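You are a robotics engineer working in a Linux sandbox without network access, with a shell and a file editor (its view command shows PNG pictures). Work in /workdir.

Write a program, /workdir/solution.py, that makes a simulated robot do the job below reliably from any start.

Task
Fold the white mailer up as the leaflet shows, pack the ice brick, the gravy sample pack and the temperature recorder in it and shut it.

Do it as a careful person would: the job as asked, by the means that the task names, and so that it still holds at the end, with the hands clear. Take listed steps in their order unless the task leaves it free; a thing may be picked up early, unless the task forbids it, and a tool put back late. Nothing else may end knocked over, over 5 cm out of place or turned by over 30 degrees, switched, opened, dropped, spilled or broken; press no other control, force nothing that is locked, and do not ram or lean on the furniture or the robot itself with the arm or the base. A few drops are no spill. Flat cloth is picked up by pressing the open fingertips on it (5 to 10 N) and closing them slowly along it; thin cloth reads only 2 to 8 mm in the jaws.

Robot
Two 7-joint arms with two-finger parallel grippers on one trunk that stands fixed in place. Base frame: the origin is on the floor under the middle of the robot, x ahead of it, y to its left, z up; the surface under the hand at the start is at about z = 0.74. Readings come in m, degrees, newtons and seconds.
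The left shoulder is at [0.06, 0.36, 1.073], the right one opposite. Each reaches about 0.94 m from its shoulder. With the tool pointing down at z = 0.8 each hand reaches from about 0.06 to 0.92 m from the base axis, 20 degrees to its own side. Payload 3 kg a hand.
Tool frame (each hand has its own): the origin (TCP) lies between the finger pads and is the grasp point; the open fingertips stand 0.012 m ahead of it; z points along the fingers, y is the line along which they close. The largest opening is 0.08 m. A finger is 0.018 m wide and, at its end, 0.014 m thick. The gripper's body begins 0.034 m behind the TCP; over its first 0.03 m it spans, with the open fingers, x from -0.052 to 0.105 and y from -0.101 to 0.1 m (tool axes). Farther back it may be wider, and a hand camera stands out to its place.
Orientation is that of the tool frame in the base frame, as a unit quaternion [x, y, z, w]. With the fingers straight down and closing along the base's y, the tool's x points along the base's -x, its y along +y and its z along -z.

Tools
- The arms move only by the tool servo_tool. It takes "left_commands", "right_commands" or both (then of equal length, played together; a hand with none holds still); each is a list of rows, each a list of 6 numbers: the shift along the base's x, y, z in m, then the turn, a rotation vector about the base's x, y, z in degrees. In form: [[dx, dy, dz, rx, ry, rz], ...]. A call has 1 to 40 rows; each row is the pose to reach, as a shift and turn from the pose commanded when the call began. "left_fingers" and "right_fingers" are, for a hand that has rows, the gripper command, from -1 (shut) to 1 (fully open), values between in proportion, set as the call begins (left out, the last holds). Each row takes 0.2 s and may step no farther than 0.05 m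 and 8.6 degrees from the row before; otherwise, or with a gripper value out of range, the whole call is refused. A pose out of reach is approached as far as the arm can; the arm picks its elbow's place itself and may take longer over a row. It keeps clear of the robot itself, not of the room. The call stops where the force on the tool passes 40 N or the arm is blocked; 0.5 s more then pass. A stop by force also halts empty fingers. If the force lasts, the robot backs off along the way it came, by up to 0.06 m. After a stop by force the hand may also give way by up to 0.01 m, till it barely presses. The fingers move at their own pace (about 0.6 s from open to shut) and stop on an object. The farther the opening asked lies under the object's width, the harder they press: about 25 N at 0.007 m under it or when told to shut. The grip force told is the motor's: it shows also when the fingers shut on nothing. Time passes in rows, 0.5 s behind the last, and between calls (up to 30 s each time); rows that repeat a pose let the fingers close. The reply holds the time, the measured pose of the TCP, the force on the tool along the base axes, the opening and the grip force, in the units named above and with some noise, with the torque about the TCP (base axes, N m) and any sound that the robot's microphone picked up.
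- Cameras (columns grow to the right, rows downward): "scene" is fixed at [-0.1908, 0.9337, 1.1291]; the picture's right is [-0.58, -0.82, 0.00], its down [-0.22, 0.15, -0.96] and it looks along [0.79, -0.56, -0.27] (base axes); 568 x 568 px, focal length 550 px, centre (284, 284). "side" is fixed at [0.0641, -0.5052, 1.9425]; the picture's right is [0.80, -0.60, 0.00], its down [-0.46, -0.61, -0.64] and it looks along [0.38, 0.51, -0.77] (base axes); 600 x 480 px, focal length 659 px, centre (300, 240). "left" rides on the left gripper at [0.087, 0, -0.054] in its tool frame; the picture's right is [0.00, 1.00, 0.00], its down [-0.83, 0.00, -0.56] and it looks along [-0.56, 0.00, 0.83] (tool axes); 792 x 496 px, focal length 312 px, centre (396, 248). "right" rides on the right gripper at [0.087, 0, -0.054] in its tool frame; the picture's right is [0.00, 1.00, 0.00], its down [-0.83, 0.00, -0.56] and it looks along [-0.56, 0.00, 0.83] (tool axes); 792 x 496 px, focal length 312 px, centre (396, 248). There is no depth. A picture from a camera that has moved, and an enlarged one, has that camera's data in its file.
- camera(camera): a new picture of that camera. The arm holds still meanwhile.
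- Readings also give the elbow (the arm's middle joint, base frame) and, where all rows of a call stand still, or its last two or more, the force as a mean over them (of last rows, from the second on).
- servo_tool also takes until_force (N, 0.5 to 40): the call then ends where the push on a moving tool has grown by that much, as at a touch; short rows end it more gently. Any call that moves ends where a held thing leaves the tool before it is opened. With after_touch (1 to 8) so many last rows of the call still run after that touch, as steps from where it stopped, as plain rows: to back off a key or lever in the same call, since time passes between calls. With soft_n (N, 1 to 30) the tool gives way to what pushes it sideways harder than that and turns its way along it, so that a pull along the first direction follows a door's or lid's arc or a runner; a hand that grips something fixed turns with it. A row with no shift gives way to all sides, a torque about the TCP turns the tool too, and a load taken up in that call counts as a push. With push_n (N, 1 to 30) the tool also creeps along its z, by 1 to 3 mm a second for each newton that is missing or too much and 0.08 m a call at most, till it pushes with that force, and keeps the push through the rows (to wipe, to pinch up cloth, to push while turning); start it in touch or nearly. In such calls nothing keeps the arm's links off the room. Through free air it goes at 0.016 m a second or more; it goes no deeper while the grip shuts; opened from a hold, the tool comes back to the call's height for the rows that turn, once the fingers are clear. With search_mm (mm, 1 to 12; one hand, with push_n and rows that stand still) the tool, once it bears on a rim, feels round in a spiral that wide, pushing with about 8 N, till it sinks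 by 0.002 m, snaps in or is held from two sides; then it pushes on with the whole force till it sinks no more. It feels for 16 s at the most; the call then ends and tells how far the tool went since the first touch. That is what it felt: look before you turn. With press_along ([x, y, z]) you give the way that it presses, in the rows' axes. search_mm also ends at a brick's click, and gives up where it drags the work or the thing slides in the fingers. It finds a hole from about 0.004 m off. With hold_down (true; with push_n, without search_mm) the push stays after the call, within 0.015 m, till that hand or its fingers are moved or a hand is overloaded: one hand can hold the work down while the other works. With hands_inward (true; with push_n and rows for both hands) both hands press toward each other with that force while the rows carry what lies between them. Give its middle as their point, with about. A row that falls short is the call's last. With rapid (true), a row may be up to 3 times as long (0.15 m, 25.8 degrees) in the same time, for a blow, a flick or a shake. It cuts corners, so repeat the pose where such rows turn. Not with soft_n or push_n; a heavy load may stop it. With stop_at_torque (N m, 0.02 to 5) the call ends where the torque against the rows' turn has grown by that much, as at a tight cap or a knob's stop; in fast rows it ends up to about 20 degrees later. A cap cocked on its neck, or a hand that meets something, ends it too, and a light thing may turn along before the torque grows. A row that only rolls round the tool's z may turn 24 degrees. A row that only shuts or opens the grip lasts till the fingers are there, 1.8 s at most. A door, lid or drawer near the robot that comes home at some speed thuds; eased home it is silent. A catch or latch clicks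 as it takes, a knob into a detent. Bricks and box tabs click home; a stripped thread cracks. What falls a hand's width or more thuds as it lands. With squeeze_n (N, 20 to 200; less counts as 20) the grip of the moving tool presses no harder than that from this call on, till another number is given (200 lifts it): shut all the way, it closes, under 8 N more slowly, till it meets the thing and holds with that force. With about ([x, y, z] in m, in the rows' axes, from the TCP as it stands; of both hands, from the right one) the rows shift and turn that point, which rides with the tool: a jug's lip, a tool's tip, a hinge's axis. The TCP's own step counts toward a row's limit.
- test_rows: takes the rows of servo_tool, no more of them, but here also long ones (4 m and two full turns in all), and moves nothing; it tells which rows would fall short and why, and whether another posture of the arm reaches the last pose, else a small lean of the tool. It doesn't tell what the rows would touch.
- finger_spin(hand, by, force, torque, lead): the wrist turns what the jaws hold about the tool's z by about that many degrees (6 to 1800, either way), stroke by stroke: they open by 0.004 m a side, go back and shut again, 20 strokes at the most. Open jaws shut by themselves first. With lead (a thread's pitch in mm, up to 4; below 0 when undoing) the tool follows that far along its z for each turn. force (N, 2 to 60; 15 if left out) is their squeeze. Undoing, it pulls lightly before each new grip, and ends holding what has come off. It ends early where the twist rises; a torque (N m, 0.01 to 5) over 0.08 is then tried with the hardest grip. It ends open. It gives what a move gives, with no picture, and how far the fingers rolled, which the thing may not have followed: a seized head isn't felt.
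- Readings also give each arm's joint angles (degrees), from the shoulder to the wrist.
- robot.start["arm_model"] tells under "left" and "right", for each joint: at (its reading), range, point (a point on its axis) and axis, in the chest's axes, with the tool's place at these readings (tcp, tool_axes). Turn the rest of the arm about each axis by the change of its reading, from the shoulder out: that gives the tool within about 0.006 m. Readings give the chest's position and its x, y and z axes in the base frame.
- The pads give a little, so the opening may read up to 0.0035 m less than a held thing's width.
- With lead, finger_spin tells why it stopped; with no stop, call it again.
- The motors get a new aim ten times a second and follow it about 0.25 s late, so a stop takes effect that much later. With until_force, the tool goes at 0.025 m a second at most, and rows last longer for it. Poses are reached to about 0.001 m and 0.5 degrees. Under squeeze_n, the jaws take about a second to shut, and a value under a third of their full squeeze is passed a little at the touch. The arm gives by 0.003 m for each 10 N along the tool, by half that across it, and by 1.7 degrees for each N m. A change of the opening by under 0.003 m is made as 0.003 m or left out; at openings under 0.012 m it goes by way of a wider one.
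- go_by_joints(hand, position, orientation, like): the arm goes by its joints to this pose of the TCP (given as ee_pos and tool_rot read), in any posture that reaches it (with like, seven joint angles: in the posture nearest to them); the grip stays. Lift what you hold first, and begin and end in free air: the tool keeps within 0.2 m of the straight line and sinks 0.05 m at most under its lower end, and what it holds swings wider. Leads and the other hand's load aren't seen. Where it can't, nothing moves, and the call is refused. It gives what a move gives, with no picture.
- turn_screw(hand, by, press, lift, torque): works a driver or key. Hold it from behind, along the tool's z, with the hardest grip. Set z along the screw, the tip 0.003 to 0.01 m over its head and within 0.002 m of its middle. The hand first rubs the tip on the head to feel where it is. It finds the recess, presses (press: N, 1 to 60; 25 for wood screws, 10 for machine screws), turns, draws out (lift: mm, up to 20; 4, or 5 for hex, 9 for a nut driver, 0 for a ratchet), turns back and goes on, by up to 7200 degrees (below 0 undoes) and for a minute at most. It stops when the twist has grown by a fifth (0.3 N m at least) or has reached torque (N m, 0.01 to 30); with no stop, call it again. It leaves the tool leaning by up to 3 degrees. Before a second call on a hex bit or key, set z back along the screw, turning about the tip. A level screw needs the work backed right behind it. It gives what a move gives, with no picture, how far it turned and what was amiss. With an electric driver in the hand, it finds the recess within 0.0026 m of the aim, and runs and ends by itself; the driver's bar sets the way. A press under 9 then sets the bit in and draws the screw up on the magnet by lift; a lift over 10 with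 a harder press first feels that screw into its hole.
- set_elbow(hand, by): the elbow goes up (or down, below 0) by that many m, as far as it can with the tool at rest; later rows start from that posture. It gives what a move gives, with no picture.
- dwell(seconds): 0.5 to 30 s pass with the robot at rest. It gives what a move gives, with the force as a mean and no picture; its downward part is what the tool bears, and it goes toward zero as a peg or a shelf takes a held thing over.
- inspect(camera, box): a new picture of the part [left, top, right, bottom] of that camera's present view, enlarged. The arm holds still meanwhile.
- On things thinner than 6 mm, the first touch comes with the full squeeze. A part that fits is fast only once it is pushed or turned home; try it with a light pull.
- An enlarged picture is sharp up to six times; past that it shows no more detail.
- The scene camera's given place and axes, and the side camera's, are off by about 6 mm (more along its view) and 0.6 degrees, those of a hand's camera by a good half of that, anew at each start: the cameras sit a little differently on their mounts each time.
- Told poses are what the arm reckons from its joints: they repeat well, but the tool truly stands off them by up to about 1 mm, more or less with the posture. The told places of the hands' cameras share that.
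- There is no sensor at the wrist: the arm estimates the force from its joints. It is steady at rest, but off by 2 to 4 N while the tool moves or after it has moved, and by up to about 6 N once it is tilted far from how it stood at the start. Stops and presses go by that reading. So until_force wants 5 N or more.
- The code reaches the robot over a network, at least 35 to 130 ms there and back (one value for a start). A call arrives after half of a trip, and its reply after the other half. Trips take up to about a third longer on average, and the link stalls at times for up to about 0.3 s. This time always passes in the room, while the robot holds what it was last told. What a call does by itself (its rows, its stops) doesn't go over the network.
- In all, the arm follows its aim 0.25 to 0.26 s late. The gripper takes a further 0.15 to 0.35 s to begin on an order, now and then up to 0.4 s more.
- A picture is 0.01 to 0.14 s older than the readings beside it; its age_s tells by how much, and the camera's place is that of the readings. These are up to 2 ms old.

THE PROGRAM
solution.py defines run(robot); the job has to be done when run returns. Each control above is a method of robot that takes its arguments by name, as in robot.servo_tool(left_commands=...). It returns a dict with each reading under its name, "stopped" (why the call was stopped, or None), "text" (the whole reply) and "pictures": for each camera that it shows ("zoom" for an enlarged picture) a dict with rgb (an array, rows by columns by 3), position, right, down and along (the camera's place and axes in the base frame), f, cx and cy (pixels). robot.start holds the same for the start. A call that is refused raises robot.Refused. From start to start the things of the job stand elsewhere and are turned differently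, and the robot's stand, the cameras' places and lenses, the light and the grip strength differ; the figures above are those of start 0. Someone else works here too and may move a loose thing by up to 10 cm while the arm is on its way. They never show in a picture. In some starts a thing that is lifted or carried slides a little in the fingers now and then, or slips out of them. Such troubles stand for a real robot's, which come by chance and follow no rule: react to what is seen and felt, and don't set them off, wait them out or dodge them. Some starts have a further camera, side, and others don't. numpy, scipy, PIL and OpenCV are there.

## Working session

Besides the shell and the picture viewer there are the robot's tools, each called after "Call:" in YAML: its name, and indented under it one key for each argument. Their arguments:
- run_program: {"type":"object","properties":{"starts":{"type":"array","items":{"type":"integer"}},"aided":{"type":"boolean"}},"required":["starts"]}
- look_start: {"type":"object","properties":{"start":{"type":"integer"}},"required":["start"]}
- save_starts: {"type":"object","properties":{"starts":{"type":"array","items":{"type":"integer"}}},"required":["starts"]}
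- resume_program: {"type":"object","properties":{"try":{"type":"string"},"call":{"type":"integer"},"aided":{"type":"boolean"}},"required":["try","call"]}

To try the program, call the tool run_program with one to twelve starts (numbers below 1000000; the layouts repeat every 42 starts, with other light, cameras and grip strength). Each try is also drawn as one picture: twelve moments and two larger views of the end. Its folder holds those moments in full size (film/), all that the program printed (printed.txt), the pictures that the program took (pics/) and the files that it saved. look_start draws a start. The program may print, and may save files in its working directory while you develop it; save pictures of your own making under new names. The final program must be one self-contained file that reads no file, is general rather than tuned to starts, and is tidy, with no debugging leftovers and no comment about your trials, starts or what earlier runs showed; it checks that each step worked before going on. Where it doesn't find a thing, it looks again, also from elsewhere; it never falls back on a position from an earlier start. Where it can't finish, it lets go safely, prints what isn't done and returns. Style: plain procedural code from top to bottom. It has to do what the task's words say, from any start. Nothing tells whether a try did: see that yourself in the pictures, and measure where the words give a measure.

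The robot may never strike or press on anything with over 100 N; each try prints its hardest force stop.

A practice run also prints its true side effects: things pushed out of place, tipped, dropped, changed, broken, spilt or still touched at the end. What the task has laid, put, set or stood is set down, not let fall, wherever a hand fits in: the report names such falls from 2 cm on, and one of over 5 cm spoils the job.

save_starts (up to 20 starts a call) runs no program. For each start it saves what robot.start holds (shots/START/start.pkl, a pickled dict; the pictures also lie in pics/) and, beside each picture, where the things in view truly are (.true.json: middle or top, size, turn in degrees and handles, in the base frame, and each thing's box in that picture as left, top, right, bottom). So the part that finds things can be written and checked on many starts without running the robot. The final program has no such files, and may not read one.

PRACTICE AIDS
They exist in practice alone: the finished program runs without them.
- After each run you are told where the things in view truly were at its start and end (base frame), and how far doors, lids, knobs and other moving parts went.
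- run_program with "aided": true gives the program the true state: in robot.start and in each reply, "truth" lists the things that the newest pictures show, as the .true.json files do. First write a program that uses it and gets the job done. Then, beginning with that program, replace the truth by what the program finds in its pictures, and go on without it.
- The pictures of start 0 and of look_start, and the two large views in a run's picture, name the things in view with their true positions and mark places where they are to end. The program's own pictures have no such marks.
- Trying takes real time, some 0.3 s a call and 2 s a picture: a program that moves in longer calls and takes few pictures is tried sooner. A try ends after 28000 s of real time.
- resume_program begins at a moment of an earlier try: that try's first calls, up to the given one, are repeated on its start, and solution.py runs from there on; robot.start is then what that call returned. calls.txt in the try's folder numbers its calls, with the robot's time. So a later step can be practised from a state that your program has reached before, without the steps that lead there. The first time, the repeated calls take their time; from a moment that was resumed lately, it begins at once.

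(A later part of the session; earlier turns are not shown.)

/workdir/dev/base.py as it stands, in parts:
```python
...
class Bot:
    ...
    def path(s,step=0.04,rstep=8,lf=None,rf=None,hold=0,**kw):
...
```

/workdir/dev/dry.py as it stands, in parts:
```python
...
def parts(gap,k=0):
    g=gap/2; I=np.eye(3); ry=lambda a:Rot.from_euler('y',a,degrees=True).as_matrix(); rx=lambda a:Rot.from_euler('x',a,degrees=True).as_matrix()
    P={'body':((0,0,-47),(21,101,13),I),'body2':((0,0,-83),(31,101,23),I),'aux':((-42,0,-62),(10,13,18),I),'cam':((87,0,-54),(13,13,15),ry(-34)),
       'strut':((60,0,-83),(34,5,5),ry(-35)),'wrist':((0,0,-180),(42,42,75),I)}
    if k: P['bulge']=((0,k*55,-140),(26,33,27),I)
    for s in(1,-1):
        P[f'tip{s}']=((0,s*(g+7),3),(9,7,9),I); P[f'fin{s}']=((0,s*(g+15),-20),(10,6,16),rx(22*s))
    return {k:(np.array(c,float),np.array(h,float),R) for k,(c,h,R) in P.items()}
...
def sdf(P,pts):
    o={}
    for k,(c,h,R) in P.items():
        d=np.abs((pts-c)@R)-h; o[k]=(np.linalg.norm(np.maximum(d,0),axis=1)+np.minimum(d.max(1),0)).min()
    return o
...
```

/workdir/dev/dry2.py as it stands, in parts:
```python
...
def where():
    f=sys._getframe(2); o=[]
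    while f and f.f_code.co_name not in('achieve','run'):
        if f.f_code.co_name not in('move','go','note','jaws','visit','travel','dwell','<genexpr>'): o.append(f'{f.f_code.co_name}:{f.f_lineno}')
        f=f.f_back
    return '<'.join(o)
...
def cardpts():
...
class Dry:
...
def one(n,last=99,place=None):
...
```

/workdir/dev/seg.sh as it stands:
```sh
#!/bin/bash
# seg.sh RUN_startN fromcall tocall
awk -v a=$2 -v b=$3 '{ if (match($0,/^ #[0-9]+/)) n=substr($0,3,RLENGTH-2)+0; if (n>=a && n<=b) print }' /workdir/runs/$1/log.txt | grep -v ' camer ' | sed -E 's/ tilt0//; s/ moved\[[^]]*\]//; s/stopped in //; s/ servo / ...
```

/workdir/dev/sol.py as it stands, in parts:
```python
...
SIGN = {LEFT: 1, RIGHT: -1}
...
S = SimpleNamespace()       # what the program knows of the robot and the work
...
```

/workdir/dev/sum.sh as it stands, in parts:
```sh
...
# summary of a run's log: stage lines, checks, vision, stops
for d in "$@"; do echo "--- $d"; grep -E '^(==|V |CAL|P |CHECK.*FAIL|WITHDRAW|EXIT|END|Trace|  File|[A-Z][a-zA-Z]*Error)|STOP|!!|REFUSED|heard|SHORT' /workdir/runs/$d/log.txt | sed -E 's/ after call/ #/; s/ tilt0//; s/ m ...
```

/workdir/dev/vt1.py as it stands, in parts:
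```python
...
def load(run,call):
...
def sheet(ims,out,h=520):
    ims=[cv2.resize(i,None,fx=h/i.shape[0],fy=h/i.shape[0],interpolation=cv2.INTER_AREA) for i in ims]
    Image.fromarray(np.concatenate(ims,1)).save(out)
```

```bash
cd /workdir; W=175 dev/seg.sh 084_start4 0 2000 | awk '/^== 11/,/^== 13/' | sed -E 's/ j\[[^]]*\]//' | grep -v go_by | tail -28; grep -h '^P temp' runs/084_start*/log.txt | cut -c1-150
```

```text
 #350 863s look:671 l7 m[9.8 174.5 300.1] F[1. -0.2 -0.6] g79.7/0
V l ok a0.97/145 4s at[478. 79.3 -0.2] err[-2. -1.7 -0.2] back=90/89
 #352 868s go_home:371 l7 m[-9.1 340.8 299.7] F[2.3 -0.1 0.6] g79.7/0
 #353 870s release_front:996 r5 m[-58.5 -70.3 59.9] F[-0.6 0.4 0. ] g39.7/0
 #354 871s release_front:999 r6 m[-58.3 -70.2 51.8] F[-0.9 0.9 0.6] g39.7/0
 #355 873s release_front:1000 r5 m[-58.8 -70.6 161.7] F[-1.3 -0.3 0.5] g39.7/0
 #356 875s look:671 r9 m[10.2 -175.3 299.7] F[-0.5 -1.2 1.5] g79.7/0
V r ok a0.86/214 4s at[479.3 80.8 -0.2] err[-0.7 -0.2 -0.2] front=88/89 Lw?=-9/82
== 12 pack ('ice brick',) after call 357 t=875.3
 #358 882s find_item:763 r20 m[-98. -331.3 95.6] F[-1.8 -0.9 2.4] g79.7/0
I ice brick [ 379.3 -249.3    0.3] err[-2.7  0.7  0.3]
 #360 884s pick:839 r3 m[-98. -330.5 42.7] F[-0.4 0.2 0.3] g79.7/0
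 #361 886s pick:840 r6 m[-99.1 -330.8 20.6] F[-0.7 -0.2 0.8] g79.7/0
 #362 888s pick:842 r5 m[-99. -330.8 20.6] F[-0.6 -0.2 0.8] g51.5/22
 #363 889s pick:846 r3 m[-99. -330.9 48.2] F[0.5 -0.2 -1. ] g51.5/22
 #364 890s pack:911 r3 m[-19.3 -289.7 48.8] F[0. -0.5 0.2] g51.5/22
 #365 893s pack:913 r14 m[-20.2 27.8 111.4] F[-0.1 -0.2 -0.2] g51.5/22
 #366 895s pack:915 r5 m[4.2 27.5 105.8] F[-0.9 -0.5 -0.9] g51.5/22
 #367 897s <genexpr>:917 r14 m[3.7 27.7 74.8] F[-0.1 0.7 -1.7] g51.8/22 STOP row 9 (right hand): changed by as much as was asked; the commanded pose 
 #368 899s <genexpr>:917 r8 m[3.8 29. 52. ] F[-0.1 0.8 -0.5] g51.8/22 STOP row 7 (right hand): changed by as much as was asked; the commanded pose no
 #369 901s pack:921 r5 m[4.1 28.4 52.5] F[-0.5 0.9 0.6] g60.8/0
 #370 902s pack:923 r5 m[-11.2 28.1 130.5] F[1. 0. -0.3] g60.8/0
 #371 904s pack:924 r8 m[-19.6 -275.9 151.2] F[-0.4 0.1 0. ] g60.8/0
 #372 908s look:671 r17 m[-14.7 -20.7 290.7] F[-0.2 -1. 0.9] g79.7/0
V r ok a0.79/166 6s at[485.5 83.9 -7. ] err[1.5 -0.1 -0. ] Lw?=-10/75
P ice brick True i[-1.7 26.1 11.  -1.   0. ] g[ 214.1 -310.     8.     7.     0. ] t[  76.2 -327.     8.     7.     0. ]
CHECK is_packed True
== 13 pack ('gravy sample pack',) after call 373 t=908.5
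P temperature recorder True i[ 2.4 27.4 11.   1.8  0. ] g[  4.2 -28.6  11.    0.8   0. ] t[ 5.2  0.5 28.  -0.2  0. ]
P temperature recorder True i[ 3.5 28.2 11.  -0.1  0. ] g[  3.4 -27.8  11.   -0.1   0. ] t[ 4.4  0.1 28.  -0.1  0. ]
P temperature recorder True i[ 2.2 27.8 11.  -0.1  0. ] g[  3.  -28.2  11.   -0.1   0. ] t[ 2.1 -0.2 28.  -0.1  0. ]
P temperature recorder True i[ 2.8 27.5 11.   1.   0. ] g[  1.7 -27.6  11.   -0.    0. ] t[ 2.3  0.5 28.  -0.   0. ]
P temperature recorder True i[ 3.1 29.8 11.   0.   0. ] g[  4.1 -28.2  11.    0.    0. ] t[ 4.1 -1.2 28.   0.   0. ]
P temperature recorder True i[ 3.8 27.6 11.   1.2  0. ] g[  3.  -28.4  11.   -0.8   0. ] t[ 3.4  0.6 28.  -0.8  0. ]
P temperature recorder True i[ 2.9 27.1 11.   1.5  0. ] g[  3.3 -27.9  11.    0.5   0. ] t[ 2.6  0.  28.   0.5  0. ]
P temperature recorder True i[ 1.2 25.9 11.   0.6  0. ] g[  2.7 -29.1  11.   -0.4   0. ] t[ 3.4 -1.1 28.  -0.4  0. ]
P temperature recorder True i[-1.4 25.7 11.  -1.   0. ] g[  4.2 -28.   11.    0.    0. ] t[ 3.9 -0.8 28.   0.   0. ]
P temperature recorder True i[ 1.3 26.  11.   1.5  0. ] g[  2.7 -28.   11.    0.5   0. ] t[ 2.   0.  28.   0.5  0. ]
P temperature recorder True i[ 2.5 26.8 11.   1.8  0. ] g[  3.1 -27.2  11.   -0.2   0. ] t[ 3.3 -0.2 28.  -0.2  0. ]
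```

```bash
cd /workdir && grep -E '^==|^V ' runs/084_start4/log.txt | sed -E 's/ tilt0//; s/ moved\[[^]]*\]//; s/ after call/ #/; s/ [0-9]+s at/ at/' | awk '/^== 4/,/^== 12/' | cut -c1-150; grep CAL runs/084_start4/log.txt | grep -o 'table.*'; for s in 0 1 5 7 10 12 13 17 18 19; do echo -n "$s: "; awk '/^== 11/,/^== 12/' runs/084_start$s/log.txt | grep -oE '[LR]w\??=[-0-9/]+' | tr '\n' ' '; grep CAL runs/084_start$s/log.txt | grep -o 'leaflet.*'; done
```

```text
== 4 fold_back () # 148 t=319.7
V r ok a0.99/204 at[525.3 140.1 -64.7] err[-2.7 1.1 0.3] back=46/46
V r ok a0.99/251 at[525.2 140.1 -65.1] err[-0.8 1.1 -0.1] front=61/60 back=46/46
V r ok a0.93/291 at[524.9 141.3 -65.2] err[-1.1 1.3 0.8] back=95/96 lid=1/0 Lbe=-35 Rbe=-34/-34
== 5 fold_ears ('right',) # 189 t=436.5
V l ok a0.89/298 at[523.8 140.3 -65.5] err[-2.2 0.3 0.5]
V r ok a0.95/209 at[529.7 135. 0.4] err[-1.3 -1. 0.4] back=90/90
V r ok a0.89/243 at[532.2 139.9 -0. ] err[1.2 2.9 -0. ] back=81/81 Rbe=80 Rfe=86/86
== 6 fold_ears ('left',) # 222 t=528.2
V l ok a0.99/212 at[542.8 26.8 0. ] err[-2.2 -0.2 0. ] back=83/84
V l ok a0.89/217 at[544.4 25.8 -0.2] err[-0.6 -1.2 -0.2] back=84/85 Lbe=80 Lfe=89/89 Lw?=0/8
== 7 raise_side ('left',) # 254 t=616.7
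V l ok a0.86/237 at[543.2 27.1 0.3] err[-1.8 0.1 0.3] tilt1 back=84/85 Lo=49 Lt=22 Li=5 Lw?=0/8
== 8 raise_side ('right',) # 265 t=649.1
V r ok a0.89/233 at[530.3 133.6 0.6] err[-1.7 -2.4 0.6] tilt1 back=84/85 Li?=5/1 Lw?=0/8
V r ok a0.81/235 at[529.7 132.9 0.1] err[-1.3 -2.1 0.1] tilt1 back=82/83 Li?=5/1 Lw?=0/8 Ro=49 Rt=24 Ri=2
== 9 roll_side ('right',) # 292 t=711.9
V r ok a0.84/151 at[530.2 132.4 -0.3] err[-0.8 -2.6 0.7] tilt1 back=90/90 Li?=5/1 Lbe?=80/86 Ro=92 Rt=88 Ri=92/91
== 10 roll_side ('left',) # 312 t=773.9
V l ok a0.81/215 at[543.5 33.8 -0. ] err[-0.5 0.8 -0. ] back=90/90
V l ok a0.95/146 at[542.4 31.3 0.4] err[-1.6 -0.7 0.4] back=90/89 Lo=91 Lt=88 Li=92/90
== 11 stand_for_packing () # 345 t=851.8
V l ok a0.97/145 at[478. 79.3 -0.2] err[-2. -1.7 -0.2] back=90/89
V r ok a0.86/214 at[479.3 80.8 -0.2] err[-0.7 -0.2 -0.2] front=88/89 Lw?=-9/82
== 12 pack ('ice brick',) # 357 t=875.3
table [ 300. -488.] leaflet [708. 372.]
0: leaflet [828. 344.]
1: leaflet [748. 248.]
5: leaflet [772. 368.]
7: leaflet [748. 360.]
10: leaflet [876. 500.]
12: leaflet [788. 360.]
13: leaflet [820. 300.]
17: leaflet [756. 220.]
18: leaflet [860. 300.]
19: leaflet [760. 320.]
```

```bash
cd /workdir && W=190 dev/seg.sh 084_start4 343 357 | cut -c1-160; cat > /tmp/t.py <<'E'
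exec(open('/workdir/dev/vt1.py').read())
ims=[]
for c in (345,351,357):
    view,place,folds,b,j=load('084_start4',c); print(c,folds.get('left wing'))
    ims.append(view.rgb.astype(np.uint8)[0:496,200:600])
sheet(ims,'/tmp/m.png',496)
E
python3 /tmp/t.py
```

```text
 #343 851s go_by go_by_joints:342 l [20, -3, -2, 127, 0, 56, -73] e[0.1 0.2 0.1] 
 #344 852s go_by go_by_joints:342 l [4, -4, 13, 127, 1, 56, -74] e[0.1 0.1 0. ] 
V l ok a0.95/146 6s at[542.4 31.3 0.4] err[-1.6 -0.7 0.4] back=90/89 Lo=91 Lt=88 Li=92/90
CHECK side_is_locked True
== 11 stand_for_packing () after call 345 t=851.8
 #346 857s go_home:371 l8 m[-70.2 389.4 299.6] F[1.3 0.7 -0.4] g79.7/0 j[-10,-21,2,146,1,55,-99]
 #347 858s go_by go_by_joints:342 l [-22, -22, 13, 146, 6, 56, -103] e[-0.3 -0.1 -0.2] 
 #348 860s carry:1025 r6 m[-58.3 -70.9 67.3] F[0.3 0.3 0.2] g2.9/22 j[29,23,15,134,-19,23,-30]
 #349 860s carry:1028 r2 m[-58.8 -70.9 59.8] F[-0.7 -0.8 -0.3] g2.9/22 j[30,24,14,134,-19,22,-29]
 #350 863s look:671 l7 m[9.8 174.5 300.1] F[1. -0.2 -0.6] g79.7/0 j[-14,-18,27,141,10,56,-84]
V l ok a0.97/145 4s at[478. 79.3 -0.2] err[-2. -1.7 -0.2] back=90/89
 #352 868s go_home:371 l7 m[-9.1 340.8 299.7] F[2.3 -0.1 0.6] g79.7/0 j[-23,-22,14,146,6,56,-103]
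 #353 870s release_front:996 r5 m[-58.5 -70.3 59.9] F[-0.6 0.4 0. ] g39.7/0 j[30,24,14,134,-19,22,-29]
 #354 871s release_front:999 r6 m[-58.3 -70.2 51.8] F[-0.9 0.9 0.6] g39.7/0 j[30,26,13,133,-20,21,-28]
 #355 873s release_front:1000 r5 m[-58.8 -70.6 161.7] F[-1.3 -0.3 0.5] g39.7/0 j[25,10,21,135,-9,35,-37]
 #356 875s look:671 r9 m[10.2 -175.3 299.7] F[-0.5 -1.2 1.5] g79.7/0 j[17,-6,14,130,2,55,-60]
V r ok a0.86/214 4s at[479.3 80.8 -0.2] err[-0.7 -0.2 -0.2] front=88/89 Lw?=-9/82
== 12 pack ('ice brick',) after call 357 t=875.3
345 None
351 None
357 82.4
```

View /tmp/m.png

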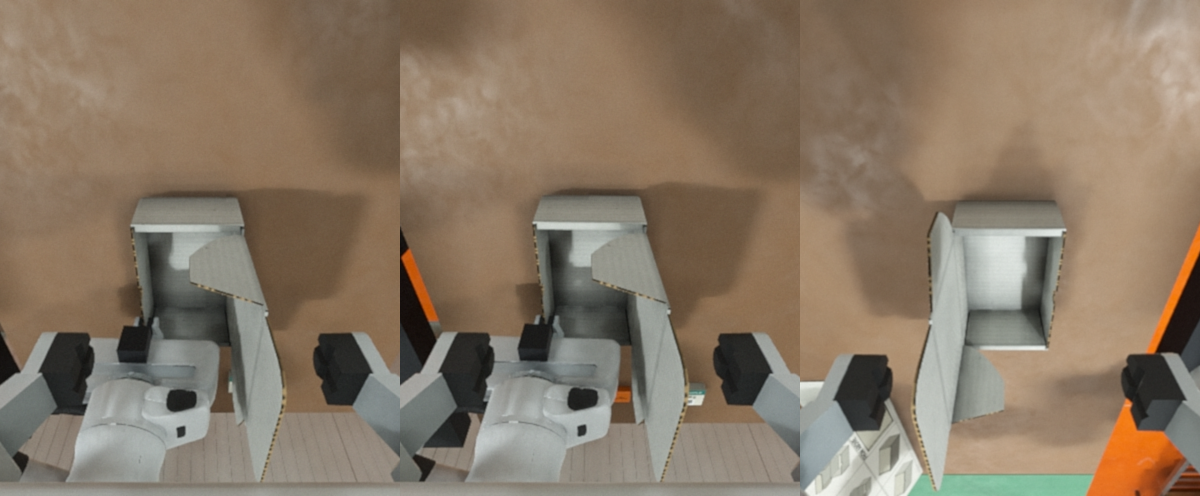

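```bash
cd /workdir && grep -n "def parts" -A16 dev/dry.py | cut -c1-200; cat > /tmp/w.py <<'E'
import sys; sys.path.insert(0,'/workdir/dev')
import dry2
from dry2 import *
old=Dry.servo_tool; R={}
def servo(s,**k):
    hs=[h for h in HANDS if h+'_commands' in k]; p0=dict(s.p); R0=dict(s.R); w=where()
    if S.folds['back']>80:
        f=dict(S.folds); S.folds.update(back=90,lid=0); C={n:p for n,p in cardpts().items() if 'wing' in n or n in('lid','tuck')}; S.folds.update(f)
        for h in hs:
            g=(k[h+'_fingers']+1)*40 if h+'_fingers' in k else s.g[h]; P=parts(g,sol.SIGN[h])
            for i,r in enumerate(k[h+'_commands']):
                p=(p0[h]+r[:3])*1000; M=(Rot.from_rotvec(r[3:],degrees=True)*R0[h]).as_matrix()
                for n,pts in C.items():
                    for kk,d in sdf(P,(pts-p)@M).items():
                        key=(w[:60],h[0],n)
                        if d<14 and d<R.get(key,(99,))[0]: R[key]=(round(float(d),1),kk,i)
    return old(s,**k)
Dry.servo_tool=servo
one(13,14)
for k,v in R.items(): print(k,v)
E
OMP_NUM_THREADS=1 python3 /tmp/w.py | cut -c1-150
```

```text
8:def parts(gap,k=0):
9-    g=gap/2; I=np.eye(3); ry=lambda a:Rot.from_euler('y',a,degrees=True).as_matrix(); rx=lambda a:Rot.from_euler('x',a,degrees=True).as_matrix()
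10-    P={'body':((0,0,-47),(21,101,13),I),'body2':((0,0,-83),(31,101,23),I),'aux':((-42,0,-62),(10,13,18),I),'cam':((87,0,-54),(13,13,15),ry(-34)),
11-       'strut':((60,0,-83),(34,5,5),ry(-35)),'wrist':((0,0,-180),(42,42,75),I)}
12-    if k: P['bulge']=((0,k*55,-140),(26,33,27),I)
13-    for s in(1,-1):
14-        P[f'tip{s}']=((0,s*(g+7),3),(9,7,9),I); P[f'fin{s}']=((0,s*(g+15),-20),(10,6,16),rx(22*s))
15-    return {k:(np.array(c,float),np.array(h,float),R) for k,(c,h,R) in P.items()}
16-def samples(P):
17-    o={}
18-    for k,(c,h,R) in P.items():
19-        ax=[np.linspace(-x,x,max(2,int(2*x/14)+1)) for x in h]
20-        o[k]=np.stack(np.meshgrid(*ax),-1).reshape(-1,3)@R.T+c
21-    return o
22-def sdf(P,pts):
23-    o={}
24-    for k,(c,h,R) in P.items():
('fold_back:1229', 'r', 'lid') (-29.5, 'wrist', 29)
('fold_back:1229', 'r', 'left wing') (-21.3, 'body2', 27)
('fold_back:1229', 'r', 'tuck') (-38.5, 'wrist', 29)
('fold_back:1230', 'r', 'lid') (-41.5, 'wrist', 18)
('fold_back:1230', 'r', 'tuck') (-38.5, 'wrist', 18)
('fold_back:1230', 'r', 'left wing') (-17.8, 'body2', 0)
('fold_back:1232', 'r', 'lid') (-41.3, 'wrist', 0)
('fold_back:1232', 'r', 'tuck') (-38.5, 'wrist', 1)
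('fold_back:1232', 'r', 'left wing') (-19.6, 'body2', 2)
('carry:1025<hold_front:1039<fold_ears:1263', 'l', 'lid') (-19.6, 'body2', 0)
('carry:1025<hold_front:1039<fold_ears:1263', 'l', 'tuck') (-21.3, 'bulge', 1)
('carry:1025<hold_front:1039<fold_ears:1263', 'l', 'left wing') (-11.6, 'wrist', 1)
('swing_ear:1256<fold_ears:1268', 'r', 'right wing') (1.5, 'cam', 9)
('swing_ear:1257<fold_ears:1268', 'r', 'right wing') (5.7, 'cam', 3)
('fold_ears:1271', 'r', 'right wing') (6.6, 'body', 12)
('swing_ear:1256<fold_ears:1268', 'l', 'left wing') (1.5, 'cam', 9)
('swing_ear:1257<fold_ears:1268', 'l', 'left wing') (5.7, 'cam', 3)
('fold_ears:1271', 'l', 'left wing') (6.6, 'body', 12)
('raise_side:1300', 'r', 'lid') (5.2, 'body2', 3)
('raise_side:1300', 'r', 'right wing') (5.1, 'body2', 3)
('raise_side:1300', 'r', 'tuck') (11.8, 'body2', 3)
('raise_side:1303', 'r', 'lid') (8.0, 'body2', 0)
('raise_side:1303', 'r', 'right wing') (7.9, 'body2', 0)
('raise_side:1305', 'l', 'tuck') (11.9, 'aux', 2)
('raise_side:1305', 'l', 'lid') (11.9, 'aux', 3)
('raise_side:1305', 'l', 'left wing') (11.9, 'aux', 3)
('raise_side:1307', 'l', 'lid') (11.9, 'aux', 0)
('raise_side:1307', 'l', 'tuck') (11.9, 'aux', 0)
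('raise_side:1307', 'l', 'left wing') (11.9, 'aux', 0)
('carry:1025<hold_front:1039<raise_side:1297', 'l', 'lid') (5.1, 'body', 0)
('carry:1025<hold_front:1039<raise_side:1297', 'l', 'tuck') (12.4, 'body2', 0)
('raise_side:1300', 'l', 'lid') (5.2, 'body2', 3)
('raise_side:1300', 'l', 'left wing') (5.1, 'body2', 3)
('raise_side:1300', 'l', 'tuck') (11.8, 'body2', 3)
('raise_side:1303', 'l', 'lid') (8.0, 'body2', 0)
('raise_side:1303', 'l', 'left wing') (7.9, 'body2', 0)
('raise_side:1305', 'r', 'tuck') (11.9, 'aux', 7)
('raise_side:1305', 'r', 'lid') (11.9, 'aux', 7)
('raise_side:1305', 'r', 'right wing') (11.9, 'aux', 7)
('raise_side:1307', 'r', 'lid') (11.9, 'aux', 1)
('raise_side:1307', 'r', 'tuck') (11.9, 'aux', 1)
('raise_side:1307', 'r', 'right wing') (11.9, 'aux', 0)
('roll_side:1341', 'r', 'right wing') (11.9, 'aux', 13)
('roll_side:1342', 'r', 'right wing') (11.9, 'aux', 14)
('roll_side:1342', 'r', 'lid') (11.9, 'aux', 14)
('roll_side:1343', 'r', 'lid') (11.9, 'aux', 6)
('roll_side:1343', 'r', 'right wing') (11.9, 'aux', 6)
('roll_side:1344', 'r', 'lid') (11.9, 'aux', 5)
('roll_side:1344', 'r', 'right wing') (11.9, 'aux', 5)
('roll_side:1345', 'r', 'lid') (11.9, 'aux', 5)
('roll_side:1345', 'r', 'right wing') (11.9, 'aux', 5)
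('roll_side:1357', 'r', 'lid') (11.9, 'aux', 4)
('roll_side:1357', 'r', 'right wing') (11.9, 'aux', 4)
('roll_side:1358', 'r', 'lid') (11.9, 'aux', 10)
('roll_side:1358', 'r', 'right wing') (11.9, 'aux', 10)
('roll_side:1359', 'r', 'lid') (11.9, 'aux', 4)
('roll_side:1359', 'r', 'right wing') (11.9, 'aux', 4)
('roll_side:1361', 'r', 'lid') (11.9, 'aux', 11)
('roll_side:1361', 'r', 'right wing') (11.9, 'aux', 11)
('roll_side:1365', 'r', 'lid') (13.3, 'aux', 0)
('roll_side:1365', 'r', 'right wing') (13.3, 'aux', 0)
('roll_side:1341', 'l', 'left wing') (11.9, 'aux', 12)
('roll_side:1342', 'l', 'left wing') (11.9, 'aux', 0)
('roll_side:1342', 'l', 'lid') (11.9, 'aux', 8)
('roll_side:1343', 'l', 'lid') (11.9, 'aux', 0)
('roll_side:1343', 'l', 'left wing') (11.9, 'aux', 0)
('roll_side:1344', 'l', 'lid') (11.9, 'aux', 0)
('roll_side:1344', 'l', 'left wing') (11.9, 'aux', 0)
('roll_side:1345', 'l', 'lid') (11.9, 'aux', 0)
('roll_side:1345', 'l', 'left wing') (11.9, 'aux', 0)
('roll_side:1357', 'l', 'lid') (11.9, 'aux', 0)
('roll_side:1357', 'l', 'left wing') (11.9, 'aux', 0)
('roll_side:1358', 'l', 'lid') (11.9, 'aux', 0)
('roll_side:1358', 'l', 'left wing') (11.9, 'aux', 0)
('roll_side:1359', 'l', 'lid') (11.9, 'aux', 0)
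('roll_side:1359', 'l', 'left wing') (11.9, 'aux', 0)
('roll_side:1361', 'l', 'lid') (11.9, 'aux', 0)
('roll_side:1361', 'l', 'left wing') (11.9, 'aux', 0)
('roll_side:1365', 'l', 'lid') (13.3, 'aux', 0)
('roll_side:1365', 'l', 'left wing') (13.3, 'aux', 0)
('pack:915', 'r', 'lid') (2.9, 'aux', 4)
('pack:915', 'r', 'tuck') (2.9, 'aux', 4)
('pack:917', 'r', 'lid') (2.9, 'aux', 13)
('pack:917', 'r', 'tuck') (5.0, 'aux', 0)
('pack:918', 'r', 'lid') (-0.1, 'aux', 2)
('pack:918', 'r', 'tuck') (9.9, 'wrist', 2)
('pack:921', 'r', 'lid') (-0.1, 'aux', 4)
('pack:921', 'r', 'tuck') (9.9, 'wrist', 4)
('pack:923', 'r', 'lid') (4.9, 'aux', 0)
('pack:923', 'r', 'tuck') (12.9, 'aux', 4)
```

```bash
cd /workdir && for s in 0 1 4 5 7 10 12 13 17 18 19; do echo -n "$s: "; grep -E 'shut_lid:1486 ' runs/084_start$s/log.txt | sed -E 's/.* m\[/[/; s/ g[0-9].*//' | tr '\n' ' '; awk '/^== 18/,0' runs/084_start$s/log.txt | grep -oE 'lid=[-0-9/]+' | tr '\n' ' '; echo; done; sed -n 1486p dev/sol_084.py;  for s in 1 12; do W=150 dev/seg.sh 084_start$s 0 2000 | awk '/^== 9/,/^== 10/' | sed -E 's/ j\[[^]]*\]//' | grep -E '^V|roll_side:13(4[5-9]|5[0-9])' | head -16; done
```

```text
0:  #459 1184s dwell shut_lid:1486 lid=1/-1 lid=87/91 
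1:  #500 1267s dwell shut_lid:1486 lid=1/-0 lid=86/91 
4:  #472 1227s dwell shut_lid:1486  #486 1279s dwell shut_lid:1486 lid=1/-0 lid=82/83 lid=80/83 lid=84/84 
5:  #464 1208s dwell shut_lid:1486 lid=2/-1 lid=86/92 
7:  #503 1255s dwell shut_lid:1486 lid=1/-1 lid=89/92 
10:  #452 1196s dwell shut_lid:1486 lid=1/-1 lid=86/91 
12:  #483 1295s dwell shut_lid:1486 lid=1/-1 lid=86/91 
13:  #447 1162s dwell shut_lid:1486 lid=1/-0 lid=86/91 
17:  #451 1204s dwell shut_lid:1486 lid=1/-0 lid=86/91 
18:  #443 1179s dwell shut_lid:1486 lid=1/-1 lid=86/91 
19:  #470 1194s dwell shut_lid:1486 lid=1/-1 lid=87/91 
    dwell(15)
 #284 706s roll_side:1345 r6 m[-4.6 -92. 45.2] F[-1.9 0.7 5. ] g16.6/31
 #285 707s dwell roll_side:1348 g2.9 g15.8
 #286 709s roll_side:1350 r4 m[-4.9 -92.2 42.3] F[-1. -0.1 -0.5] g23.8/0
 #287 711s roll_side:1351 r6 m[-5. -94.2 42.5] F[-0.8 -2.3 0.6] g9.0/40
 #288 712s roll_side:1357 r5 m[-5. -94.4 43.8] F[-0.4 -1.7 0.1] g9.4/19
 #289 715s roll_side:1358 r11 m[-4.5 -93.3 39.7] F[-6. -4.6 13.4] g10.8/3
 #290 716s roll_side:1357 r5 m[-5.2 -94.6 43.2] F[-0.4 -1.6 -1.5] g9.0/40 STOP row 5 (right hand): the held thing left the t
 #291 717s roll_side:1357 r1 m[-5.4 -94.6 44.2] F[0.2 -1.3 -1.4] g9.0/39
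 #292 720s roll_side:1358 r11 m[-4.2 -93.5 41.4] F[-5.1 -6.7 16.5] g9.0/40
 #293 722s roll_side:1357 r5 m[-4.6 -94.4 44.1] F[-0.1 -0.4 -0.6] g10.1/4
 #294 724s roll_side:1358 r11 m[-4.3 -93.5 40. ] F[-4.2 -3.9 14. ] g10.1/4
 #295 726s roll_side:1357 r5 m[-5.1 -94.5 43.4] F[-0.7 -1.2 -1.3] g10.1/4
 #296 729s roll_side:1358 r11 m[-4.6 -93.4 40. ] F[-3.8 -4.9 14.4] g10.1/5
 #297 730s roll_side:1357 r5 m[-5.3 -94.6 43. ] F[0. -1.6 -1.5] g10.1/4
 #298 733s roll_side:1358 r11 m[-4.5 -93.5 39.9] F[-3.7 -4.3 14. ] g10.1/4
 #299 735s roll_side:1357 r5 m[-4.5 -94.7 43.3] F[-0.5 -2.1 -2.3] g9.0/40
 #265 705s roll_side:1345 r6 m[-4.7 -92.3 43.6] F[-1.5 4.8 3.9] g19.8/25
 #266 706s dwell roll_side:1348 g2.9 g19.6
 #267 708s roll_side:1350 r4 m[-4.9 -90.4 41.9] F[-0.8 0.2 -0.2] g27.7/0
 #268 710s roll_side:1351 r6 m[-3.9 -94.9 43.3] F[0.1 0. 2.6] g9.1/26
 #269 711s roll_side:1357 r5 m[-3. -95.7 43.1] F[-1.2 1.4 -0.4] g9.3/12
 #270 714s roll_side:1358 r11 m[-2.4 -94.7 39.2] F[-3.4 -1.1 14.2] g10.3/4
 #271 716s roll_side:1357 r5 m[-3.3 -95.7 42.6] F[-0.1 0.3 -3.5] g10.1/4
 #272 719s roll_side:1358 r11 m[-2.3 -94.7 39.3] F[-1.4 -1.3 12.8] g10.3/4
 #273 720s roll_side:1357 r5 m[-3. -95.5 42.7] F[-0.5 -1.4 -2.5] g10.1/4
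 #274 723s roll_side:1358 r11 m[-2.3 -94.7 39.5] F[-2.5 -2.7 14.5] g10.3/4
 #275 725s roll_side:1357 r5 m[-2.8 -95.5 43. ] F[0.1 -2.2 -3. ] g10.1/3
 #276 728s roll_side:1358 r11 m[-2.3 -94.7 39.1] F[-2.8 -5.1 14.6] g10.3/4
 #277 729s roll_side:1357 r5 m[-3.4 -95.9 42.4] F[0.1 -0.9 -1.5] g10.1/4
 #278 732s roll_side:1358 r11 m[-2.2 -94.5 39.2] F[-4.2 -6.2 16.5] g10.3/4
 #279 734s roll_side:1357 r5 m[-2.7 -95.8 42.6] F[-1.2 -2.6 -4.3] g9.1/23
 #280 737s roll_side:1358 r11 m[-2.3 -94.6 39.5] F[-2. -4.8 11.9] g9.1/23
```

```bash
cd /workdir && wc -l dev/sol.py && sed -n 1,330p dev/sol.py
```

```text
1558 dev/sol.py
"""Folds the white mailer, packs the ice brick, the gravy sample and the recorder in it and shuts it.

Lengths are in mm and angles in degrees. The mailer's frame has its origin on the table under the middle of
its floor, X toward the lid and Y to the left; its place is [x, y, turn] in the base frame. A hand's pose is
[x, y, z, yaw, tilt about x, tilt about y] in the base frame. Card springs back by about 40 %, so each
crease is folded well past the angle that it is to keep and held there for a while.
"""
import re
from contextlib import suppress
from itertools import islice
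from types import SimpleNamespace

import cv2
import numpy as np
from scipy.ndimage import map_coordinates
from scipy.optimize import least_squares
from scipy.spatial.transform import Rotation


def V(*values):
    return np.array(values, float)


LEFT, RIGHT = HANDS = ('left', 'right')
SIGN = {LEFT: 1, RIGHT: -1}
OTHER = {LEFT: RIGHT, RIGHT: LEFT}
SHOULDER = {LEFT: V(60, 360), RIGHT: V(60, -360)}
DOWN = Rotation.from_quat([0, 1, 0, 0])
TABLE = 740.0
TIP = 12.6                  # from the TCP to the fingertips
HOME = {hand: V(470, 420 * k, TABLE + 300, -90 * k, 0, 0) for hand, k in SIGN.items()}
HOME_JOINTS = V(-22, -22, 14, 146, 6, 55, -103)
ELBOW_OUT = 20.0            # angle of the upper arm's roll joint
OVERVIEWS = (V(420, -120, TABLE + 400, 0, 0, 0), V(470, -260, TABLE + 380, 20, 0, 0), V(560, -60, TABLE + 380, 0, 0, 0))

HALF_CARD = 1.5
HALF_FLOOR = 58.9           # from the middle of the floor to the creases of the front and the back wall
SIDE_CREASE = 98.3
WALL = 69.0                 # height of the walls
LID = 114.8
FRONT_GRIP = 70.0           # how far from its middle a hand pinches the front wall

# Where the arms reach the mailer well for each part of the work.
CREASE_PLACE = V(520, 160, -50)
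PUSH_PLACE = V(525, 140, -65)
SIDE_PLACE = {RIGHT: V(530, 135, 0), LEFT: V(545, 30, 0)}
PACK_PLACE = V(545, 80, 0)

# Each item's size, and its place in the mailer: X, Y and the height that it lies on.
ICE, GRAVY, RECORDER = 'ice brick', 'gravy sample pack', 'temperature recorder'
SIZE = {ICE: V(104, 52, 17), GRAVY: V(85, 52, 17), RECORDER: V(72, 36, 16)}
BERTH = {ICE: V(4, 28, 3), GRAVY: V(3, -28, 3), RECORDER: V(3, 0, 20)}

S = SimpleNamespace()       # what the program knows of the robot and the work


class Setback(Exception):
    """A step went wrong and may be tried again."""


class OutOfReach(Setback):
    """A hand did not get where it was sent."""


class Failure(Exception):
    """The job cannot be finished."""


# ---------------------------------------------------------------- the blank

def blank_panels():
    """For each panel: its parent, a point on its crease, the crease's axis, its range and its flat outline."""
    def box(x0, x1, y0, y1):
        return [(x0, y0), (x1, y0), (x1, y1), (x0, y1)]

    ear = [(62, 95), (126, 95), (124, 125), (110, 150), (66, 150), (62, 146)]
    wing = [(131, 87), (236, 87), (216, 147), (178, 147), (155, 129), (141, 114), (133, 100)]
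    tuck = [(242.7, -83.5), (288, -83.5), (300, -78), (305, -66), (305, 66), (300, 78), (288, 83.5), (242.7, 83.5)]
    panels = {
        'floor': (None, None, None, None, box(-58.9, 58.9, -98.3, 98.3)),
        'front': ('floor', (-58.9, 0), (0, 1), (0, 105), box(-127.7, -58.9, -95, 95)),
        'back': ('floor', (58.9, 0), (0, -1), (0, 110), box(58.9, 127.9, -95, 95)),
        'lid': ('back', (127.9, 0), (0, -1), (-5, 95), box(127.9, 242.7, -87, 87)),
        'tuck': ('lid', (242.7, 0), (0, -1), (0, 110), tuck)}
    for side, k in SIGN.items():
        for name, parent, y, limits, outline in (
                ('outer', 'floor', 98.3, (0, 90), box(-60.5, 60.5, 98.3, 167.3)),
                ('top', f'{side} outer', 167.3, (0, 95), box(-56.5, 56.5, 167.3, 173.8)),
                ('inner', f'{side} top', 173.8, (0, 95), [(-56.5, 173.8), (56.5, 173.8), (54, 242), (-54, 242)]),
                ('back ear', 'back', 95, (-50, 120), ear),
                ('front ear', 'front', 95, (-20, 120), [(-x, y) for x, y in ear[::-1]]),
                ('wing', 'lid', 87, (0, 125), wing)):
            panels[f'{side} {name}'] = (parent, (0, y * k), (k, 0), limits, [(x, y * k) for x, y in outline[::k]])
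    return panels


PANELS = blank_panels()
INDEX = {name: i for i, name in enumerate(PANELS)}


def blank_map():
    """The flat blank as a picture of panel numbers, two pixels to the mm."""
    flat = np.full((1300, 1300), -1, np.int32)
    for name, (*_, outline) in PANELS.items():
        cv2.fillPoly(flat, [np.round(2 * np.array(outline) + 650).astype(np.int32)], INDEX[name])
    return flat


FLAT = blank_map()


def panel_at(xy):
    column, row = np.moveaxis(np.clip(np.round(2 * xy + 650), 0, 1299).astype(int), -1, 0)
    return FLAT[row, column]


def blank_rim():
    """Points along the edges of all panels: the panel, the point, the way along the edge, and whether it is cut."""
    rows = []
    for name, (*_, outline) in PANELS.items():
        corners = np.array(outline, float)
        for a, b in zip(corners, np.roll(corners, -1, 0)):
            length = np.linalg.norm(b - a)
            count = max(1, round(length / 6))
            rows += [(INDEX[name], *(a + (b - a) * (i + 0.5) / count), *((b - a) / length)) for i in range(count)]
    rows = np.array(rows)
    outward = rows[:, [4, 3]] * [1, -1]
    return SimpleNamespace(panel=rows[:, 0].astype(int), point=rows[:, 1:3], along=rows[:, 3:5], outward=outward,
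                           cut=panel_at(rows[:, 1:3] + 0.9 * outward) < 0)


RIM = blank_rim()


def unit(angle):
    return V(np.cos(np.radians(angle)), np.sin(np.radians(angle)))


def turned(xy, angle):
    c, s = unit(angle)
    return np.asarray(xy, float) @ [[c, s], [-s, c]]


def wrap(angle, middle=0.0):
    return (angle - middle + 180) % 360 - 180 + middle


def panel_frames(place, folds):
    """The rotations and origins that take each panel from the flat blank to the base frame."""
    turns = Rotation.from_rotvec([(0, 0, place[2])] + [V(*PANELS[n][2], 0) * folds[n] for n in list(PANELS)[1:]],
                                 degrees=True).as_matrix()
    axes, origins = [turns[0]], [V(place[0], place[1], TABLE + HALF_CARD)]
    for turn, (parent, point, *_) in zip(turns[1:], list(PANELS.values())[1:]):
        crease, i = V(*point, 0), INDEX[parent]
        axes.append(axes[i] @ turn)
        origins.append(origins[i] + axes[i] @ (crease - turn @ crease))
    return np.array(axes), np.array(origins)


def rim_points(place, folds):
    """The rim's points in the base frame, with the axes of their panels."""
    axes, origins = (a[RIM.panel] for a in panel_frames(place, folds))
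    return origins + np.einsum('nij,nj->ni', axes[:, :, :2], RIM.point), axes


def expect(**folds):
    """Notes the angles that these creases should now have; the next look measures them."""
    for name, angle in folds.items():
        S.folds[name] = angle
        S.unsure.add(name)


def bind(folds):
    """Notes the angles of creases that the mailer's other panels now hold fast."""
    S.folds.update(folds)
    S.bound.update(folds)


# ---------------------------------------------------------------- poses

def rotation(q):
    return Rotation.from_rotvec([q[4], q[5], 0], degrees=True) * Rotation.from_euler('z', q[3], degrees=True) * DOWN


def as_pose(position, orientation, near_yaw):
    turn = orientation * DOWN.inv()
    up = turn.apply([0, 0, 1])
    sine = np.hypot(up[0], up[1])
    tilt = V(-up[1], up[0], 0) / max(sine, 1e-9) * np.degrees(np.arctan2(sine, up[2]))
    yaw = (Rotation.from_rotvec(tilt, degrees=True).inv() * turn).as_rotvec(degrees=True)[2]
    return V(*position, wrap(yaw, near_yaw), *tilt[:2])


def offset(x, y, z=0.0):
    """A shift along the mailer's axes, to be added to a pose."""
    return V(*turned((x, y), S.place[2]), z, 0, 0, 0)


def spot(x, y, z):
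    return V(*S.place[:2], TABLE) + offset(x, y, z)[:3]


def in_mailer(point):
    return turned(point[:2] - S.place[:2], -S.place[2])


def pose(hand, x, y, z, camera, lean=0.0, toward=0.0, at=(0, 0, 0)):
    """The pose that has the tool's point `at` on (x, y, z) of the mailer's frame.

    Upright, the hand has its camera toward the direction `camera`; then its wrist leans to the direction `toward`.
    """
    q = V(*spot(x, y, z), wrap(S.place[2] + camera + 180, -60 * SIGN[hand]), *(lean * unit(S.place[2] + toward + 90)))
    q[:3] -= rotation(q).apply(at)
    return q


def level(hand, toward, lean, x=0.0, y=0.0, z=0.0):
    """A nearly level hand with its camera on top, its wrist toward a direction and its fingertips on (x, y, z)."""
    return pose(hand, x, y, z, toward + 180, lean, toward, (0, 0, TIP))


def touching(q, panel, x, y, folds, gap=0.0, off=0.0):
    """Pose q, shifted till its fingertips touch the outer face of a panel at the point (x, y) of the flat blank."""
    axes, origin = (a[INDEX[panel]] for a in panel_frames(S.place, {**S.folds, **folds}))
    normal = -axes[:, 2]
    corners = rotation(q).apply([(a, b * (gap / 2 + 14), TIP) for a in (-9, 9) for b in (-1, 1)])
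    middle = corners.mean(0)
    stand_off = HALF_CARD + off - ((corners - middle) @ normal).min()
    return V(*(origin + axes @ V(x, y, 0) - middle + normal * stand_off), *q[3:])


def swung(q, centre, turn):
    """Pose q, turned about a point by a rotation vector given in the mailer's axes."""
    turn = Rotation.from_rotvec(offset(*turn)[:3], degrees=True)
    return as_pose(centre + turn.apply(q[:3] - centre), turn * rotation(q), q[3])


# ---------------------------------------------------------------- moving

def measured(hand):
    return as_pose(1000 * np.array(S.reply[f'{hand}_ee_pos']), Rotation.from_quat(S.reply[f'{hand}_tool_rot']),
                   S.pose[hand][3])


def opening(hand):
    return 1000 * S.reply[f'{hand}_finger_gap']


def force(hand):
    return np.array(S.reply[f'{hand}_contact_force'], float)


def note(reply):
    S.reply = reply
    S.clicks += sum(line.count('click') for line in reply['text'].split('\n') if line.startswith('heard'))


def dwell(seconds):
    note(S.robot.dwell(seconds=seconds))


def rows_for(hand, poses):
    start = S.pose[hand]
    back = rotation(start).inv()
    return [[float(v) for v in (*((q - start)[:3] / 1000), *(rotation(q) * back).as_rotvec(degrees=True))] for q in poses]


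def in_steps(ways, step, turn):
    """Splits the hands' ways, which are played together, into steps of at most that length and turn."""
    steps = {hand: [S.pose[hand]] for hand in ways}
    for i in range(max(map(len, ways.values()))):
        legs = {hand: (steps[hand][-1], way[min(i, len(way) - 1)]) for hand, way in ways.items()}
        count = max(max(np.linalg.norm((b - a)[:3]) / step, np.linalg.norm((b - a)[3:]) / turn) for a, b in legs.values())
        for hand, (a, b) in legs.items():
            steps[hand] += list(np.linspace(a, b, max(1, int(np.ceil(count - 1e-6))) + 1)[1:])
    return {hand: poses[1:] for hand, poses in steps.items()}


def move(ways, gaps=None, step=40.0, turn=8.0, rest=0, **options):
    """Takes the hands through their lists of poses. Returns False where a touch that was asked for ended the move."""
    steps = {hand: poses + poses[-1:] * rest for hand, poses in in_steps(ways, step, turn).items()}
    fingers = {f'{hand}_fingers': gap / 40 - 1 for hand, gap in (gaps or {}).items() if gap is not None}
    while any(steps.values()):
        rows = {f'{hand}_commands': rows_for(hand, poses[:40]) for hand, poses in steps.items()}
        note(S.robot.servo_tool(**rows, **fingers, **options))
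        stopped = S.reply['stopped']
        if stopped:
            for hand in HANDS if 'limit' in stopped else steps:
                S.pose[hand] = measured(hand)
            if 'held thing' in stopped and not S.job[LEFT if 'left hand' in stopped else RIGHT]:
                row = int(re.search(r'row (\d+)', stopped)[1])
                steps = in_steps({hand: poses[row - 1:] for hand, poses in steps.items()}, step, turn)
                continue
            if 'until_force' in options and 'limit' not in stopped:
                return False
            raise Setback(stopped)
        for hand, poses in steps.items():
            S.pose[hand], steps[hand] = poses[:40][-1], poses[40:]
        for hand in steps:
            if f'{hand} hand out of reach' in S.reply['text']:
                miss, S.pose[hand] = measured(hand) - S.pose[hand], measured(hand)
                if np.linalg.norm(miss[:3]) > 6 or np.linalg.norm(miss[3:]) > 5:
                    raise OutOfReach(f'the {hand} hand cannot get there')
                steps = in_steps(steps, step, turn) if steps[hand] else steps
    return True


def go(hand, way, gap=None, **options):
    return move({hand: np.atleast_2d(way)}, {hand: gap}, **options)


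def jaws(hand, gap):
    go(hand, S.pose[hand], gap, rest=4)


def raised(q, height):
    return V(q[0], q[1], max(q[2], TABLE + height), *q[3:])


def travel(hand, q, gap=None, height=150.0, **options):
    """Goes up to a safe height, across, and down onto q, the last part slowly."""
    height = max(height, S.pose[hand][2] - TABLE, q[2] - TABLE)
    near = raised(q, min(height, q[2] - TABLE + 25))
    way = [raised(S.pose[hand], height), raised(q, height)] + [near + (q - near) * t for t in (0, 0.4, 0.7, 0.9, 1)]
    go(hand, way, gap, **options)


def visit(hand, q, gap=None):
    """Rises, drawing in a stretched arm, then goes straight to a pose in free air."""
    if np.abs(q - S.pose[hand]).max() > 0.1 or (gap is not None and abs(gap - opening(hand)) > 3):
```

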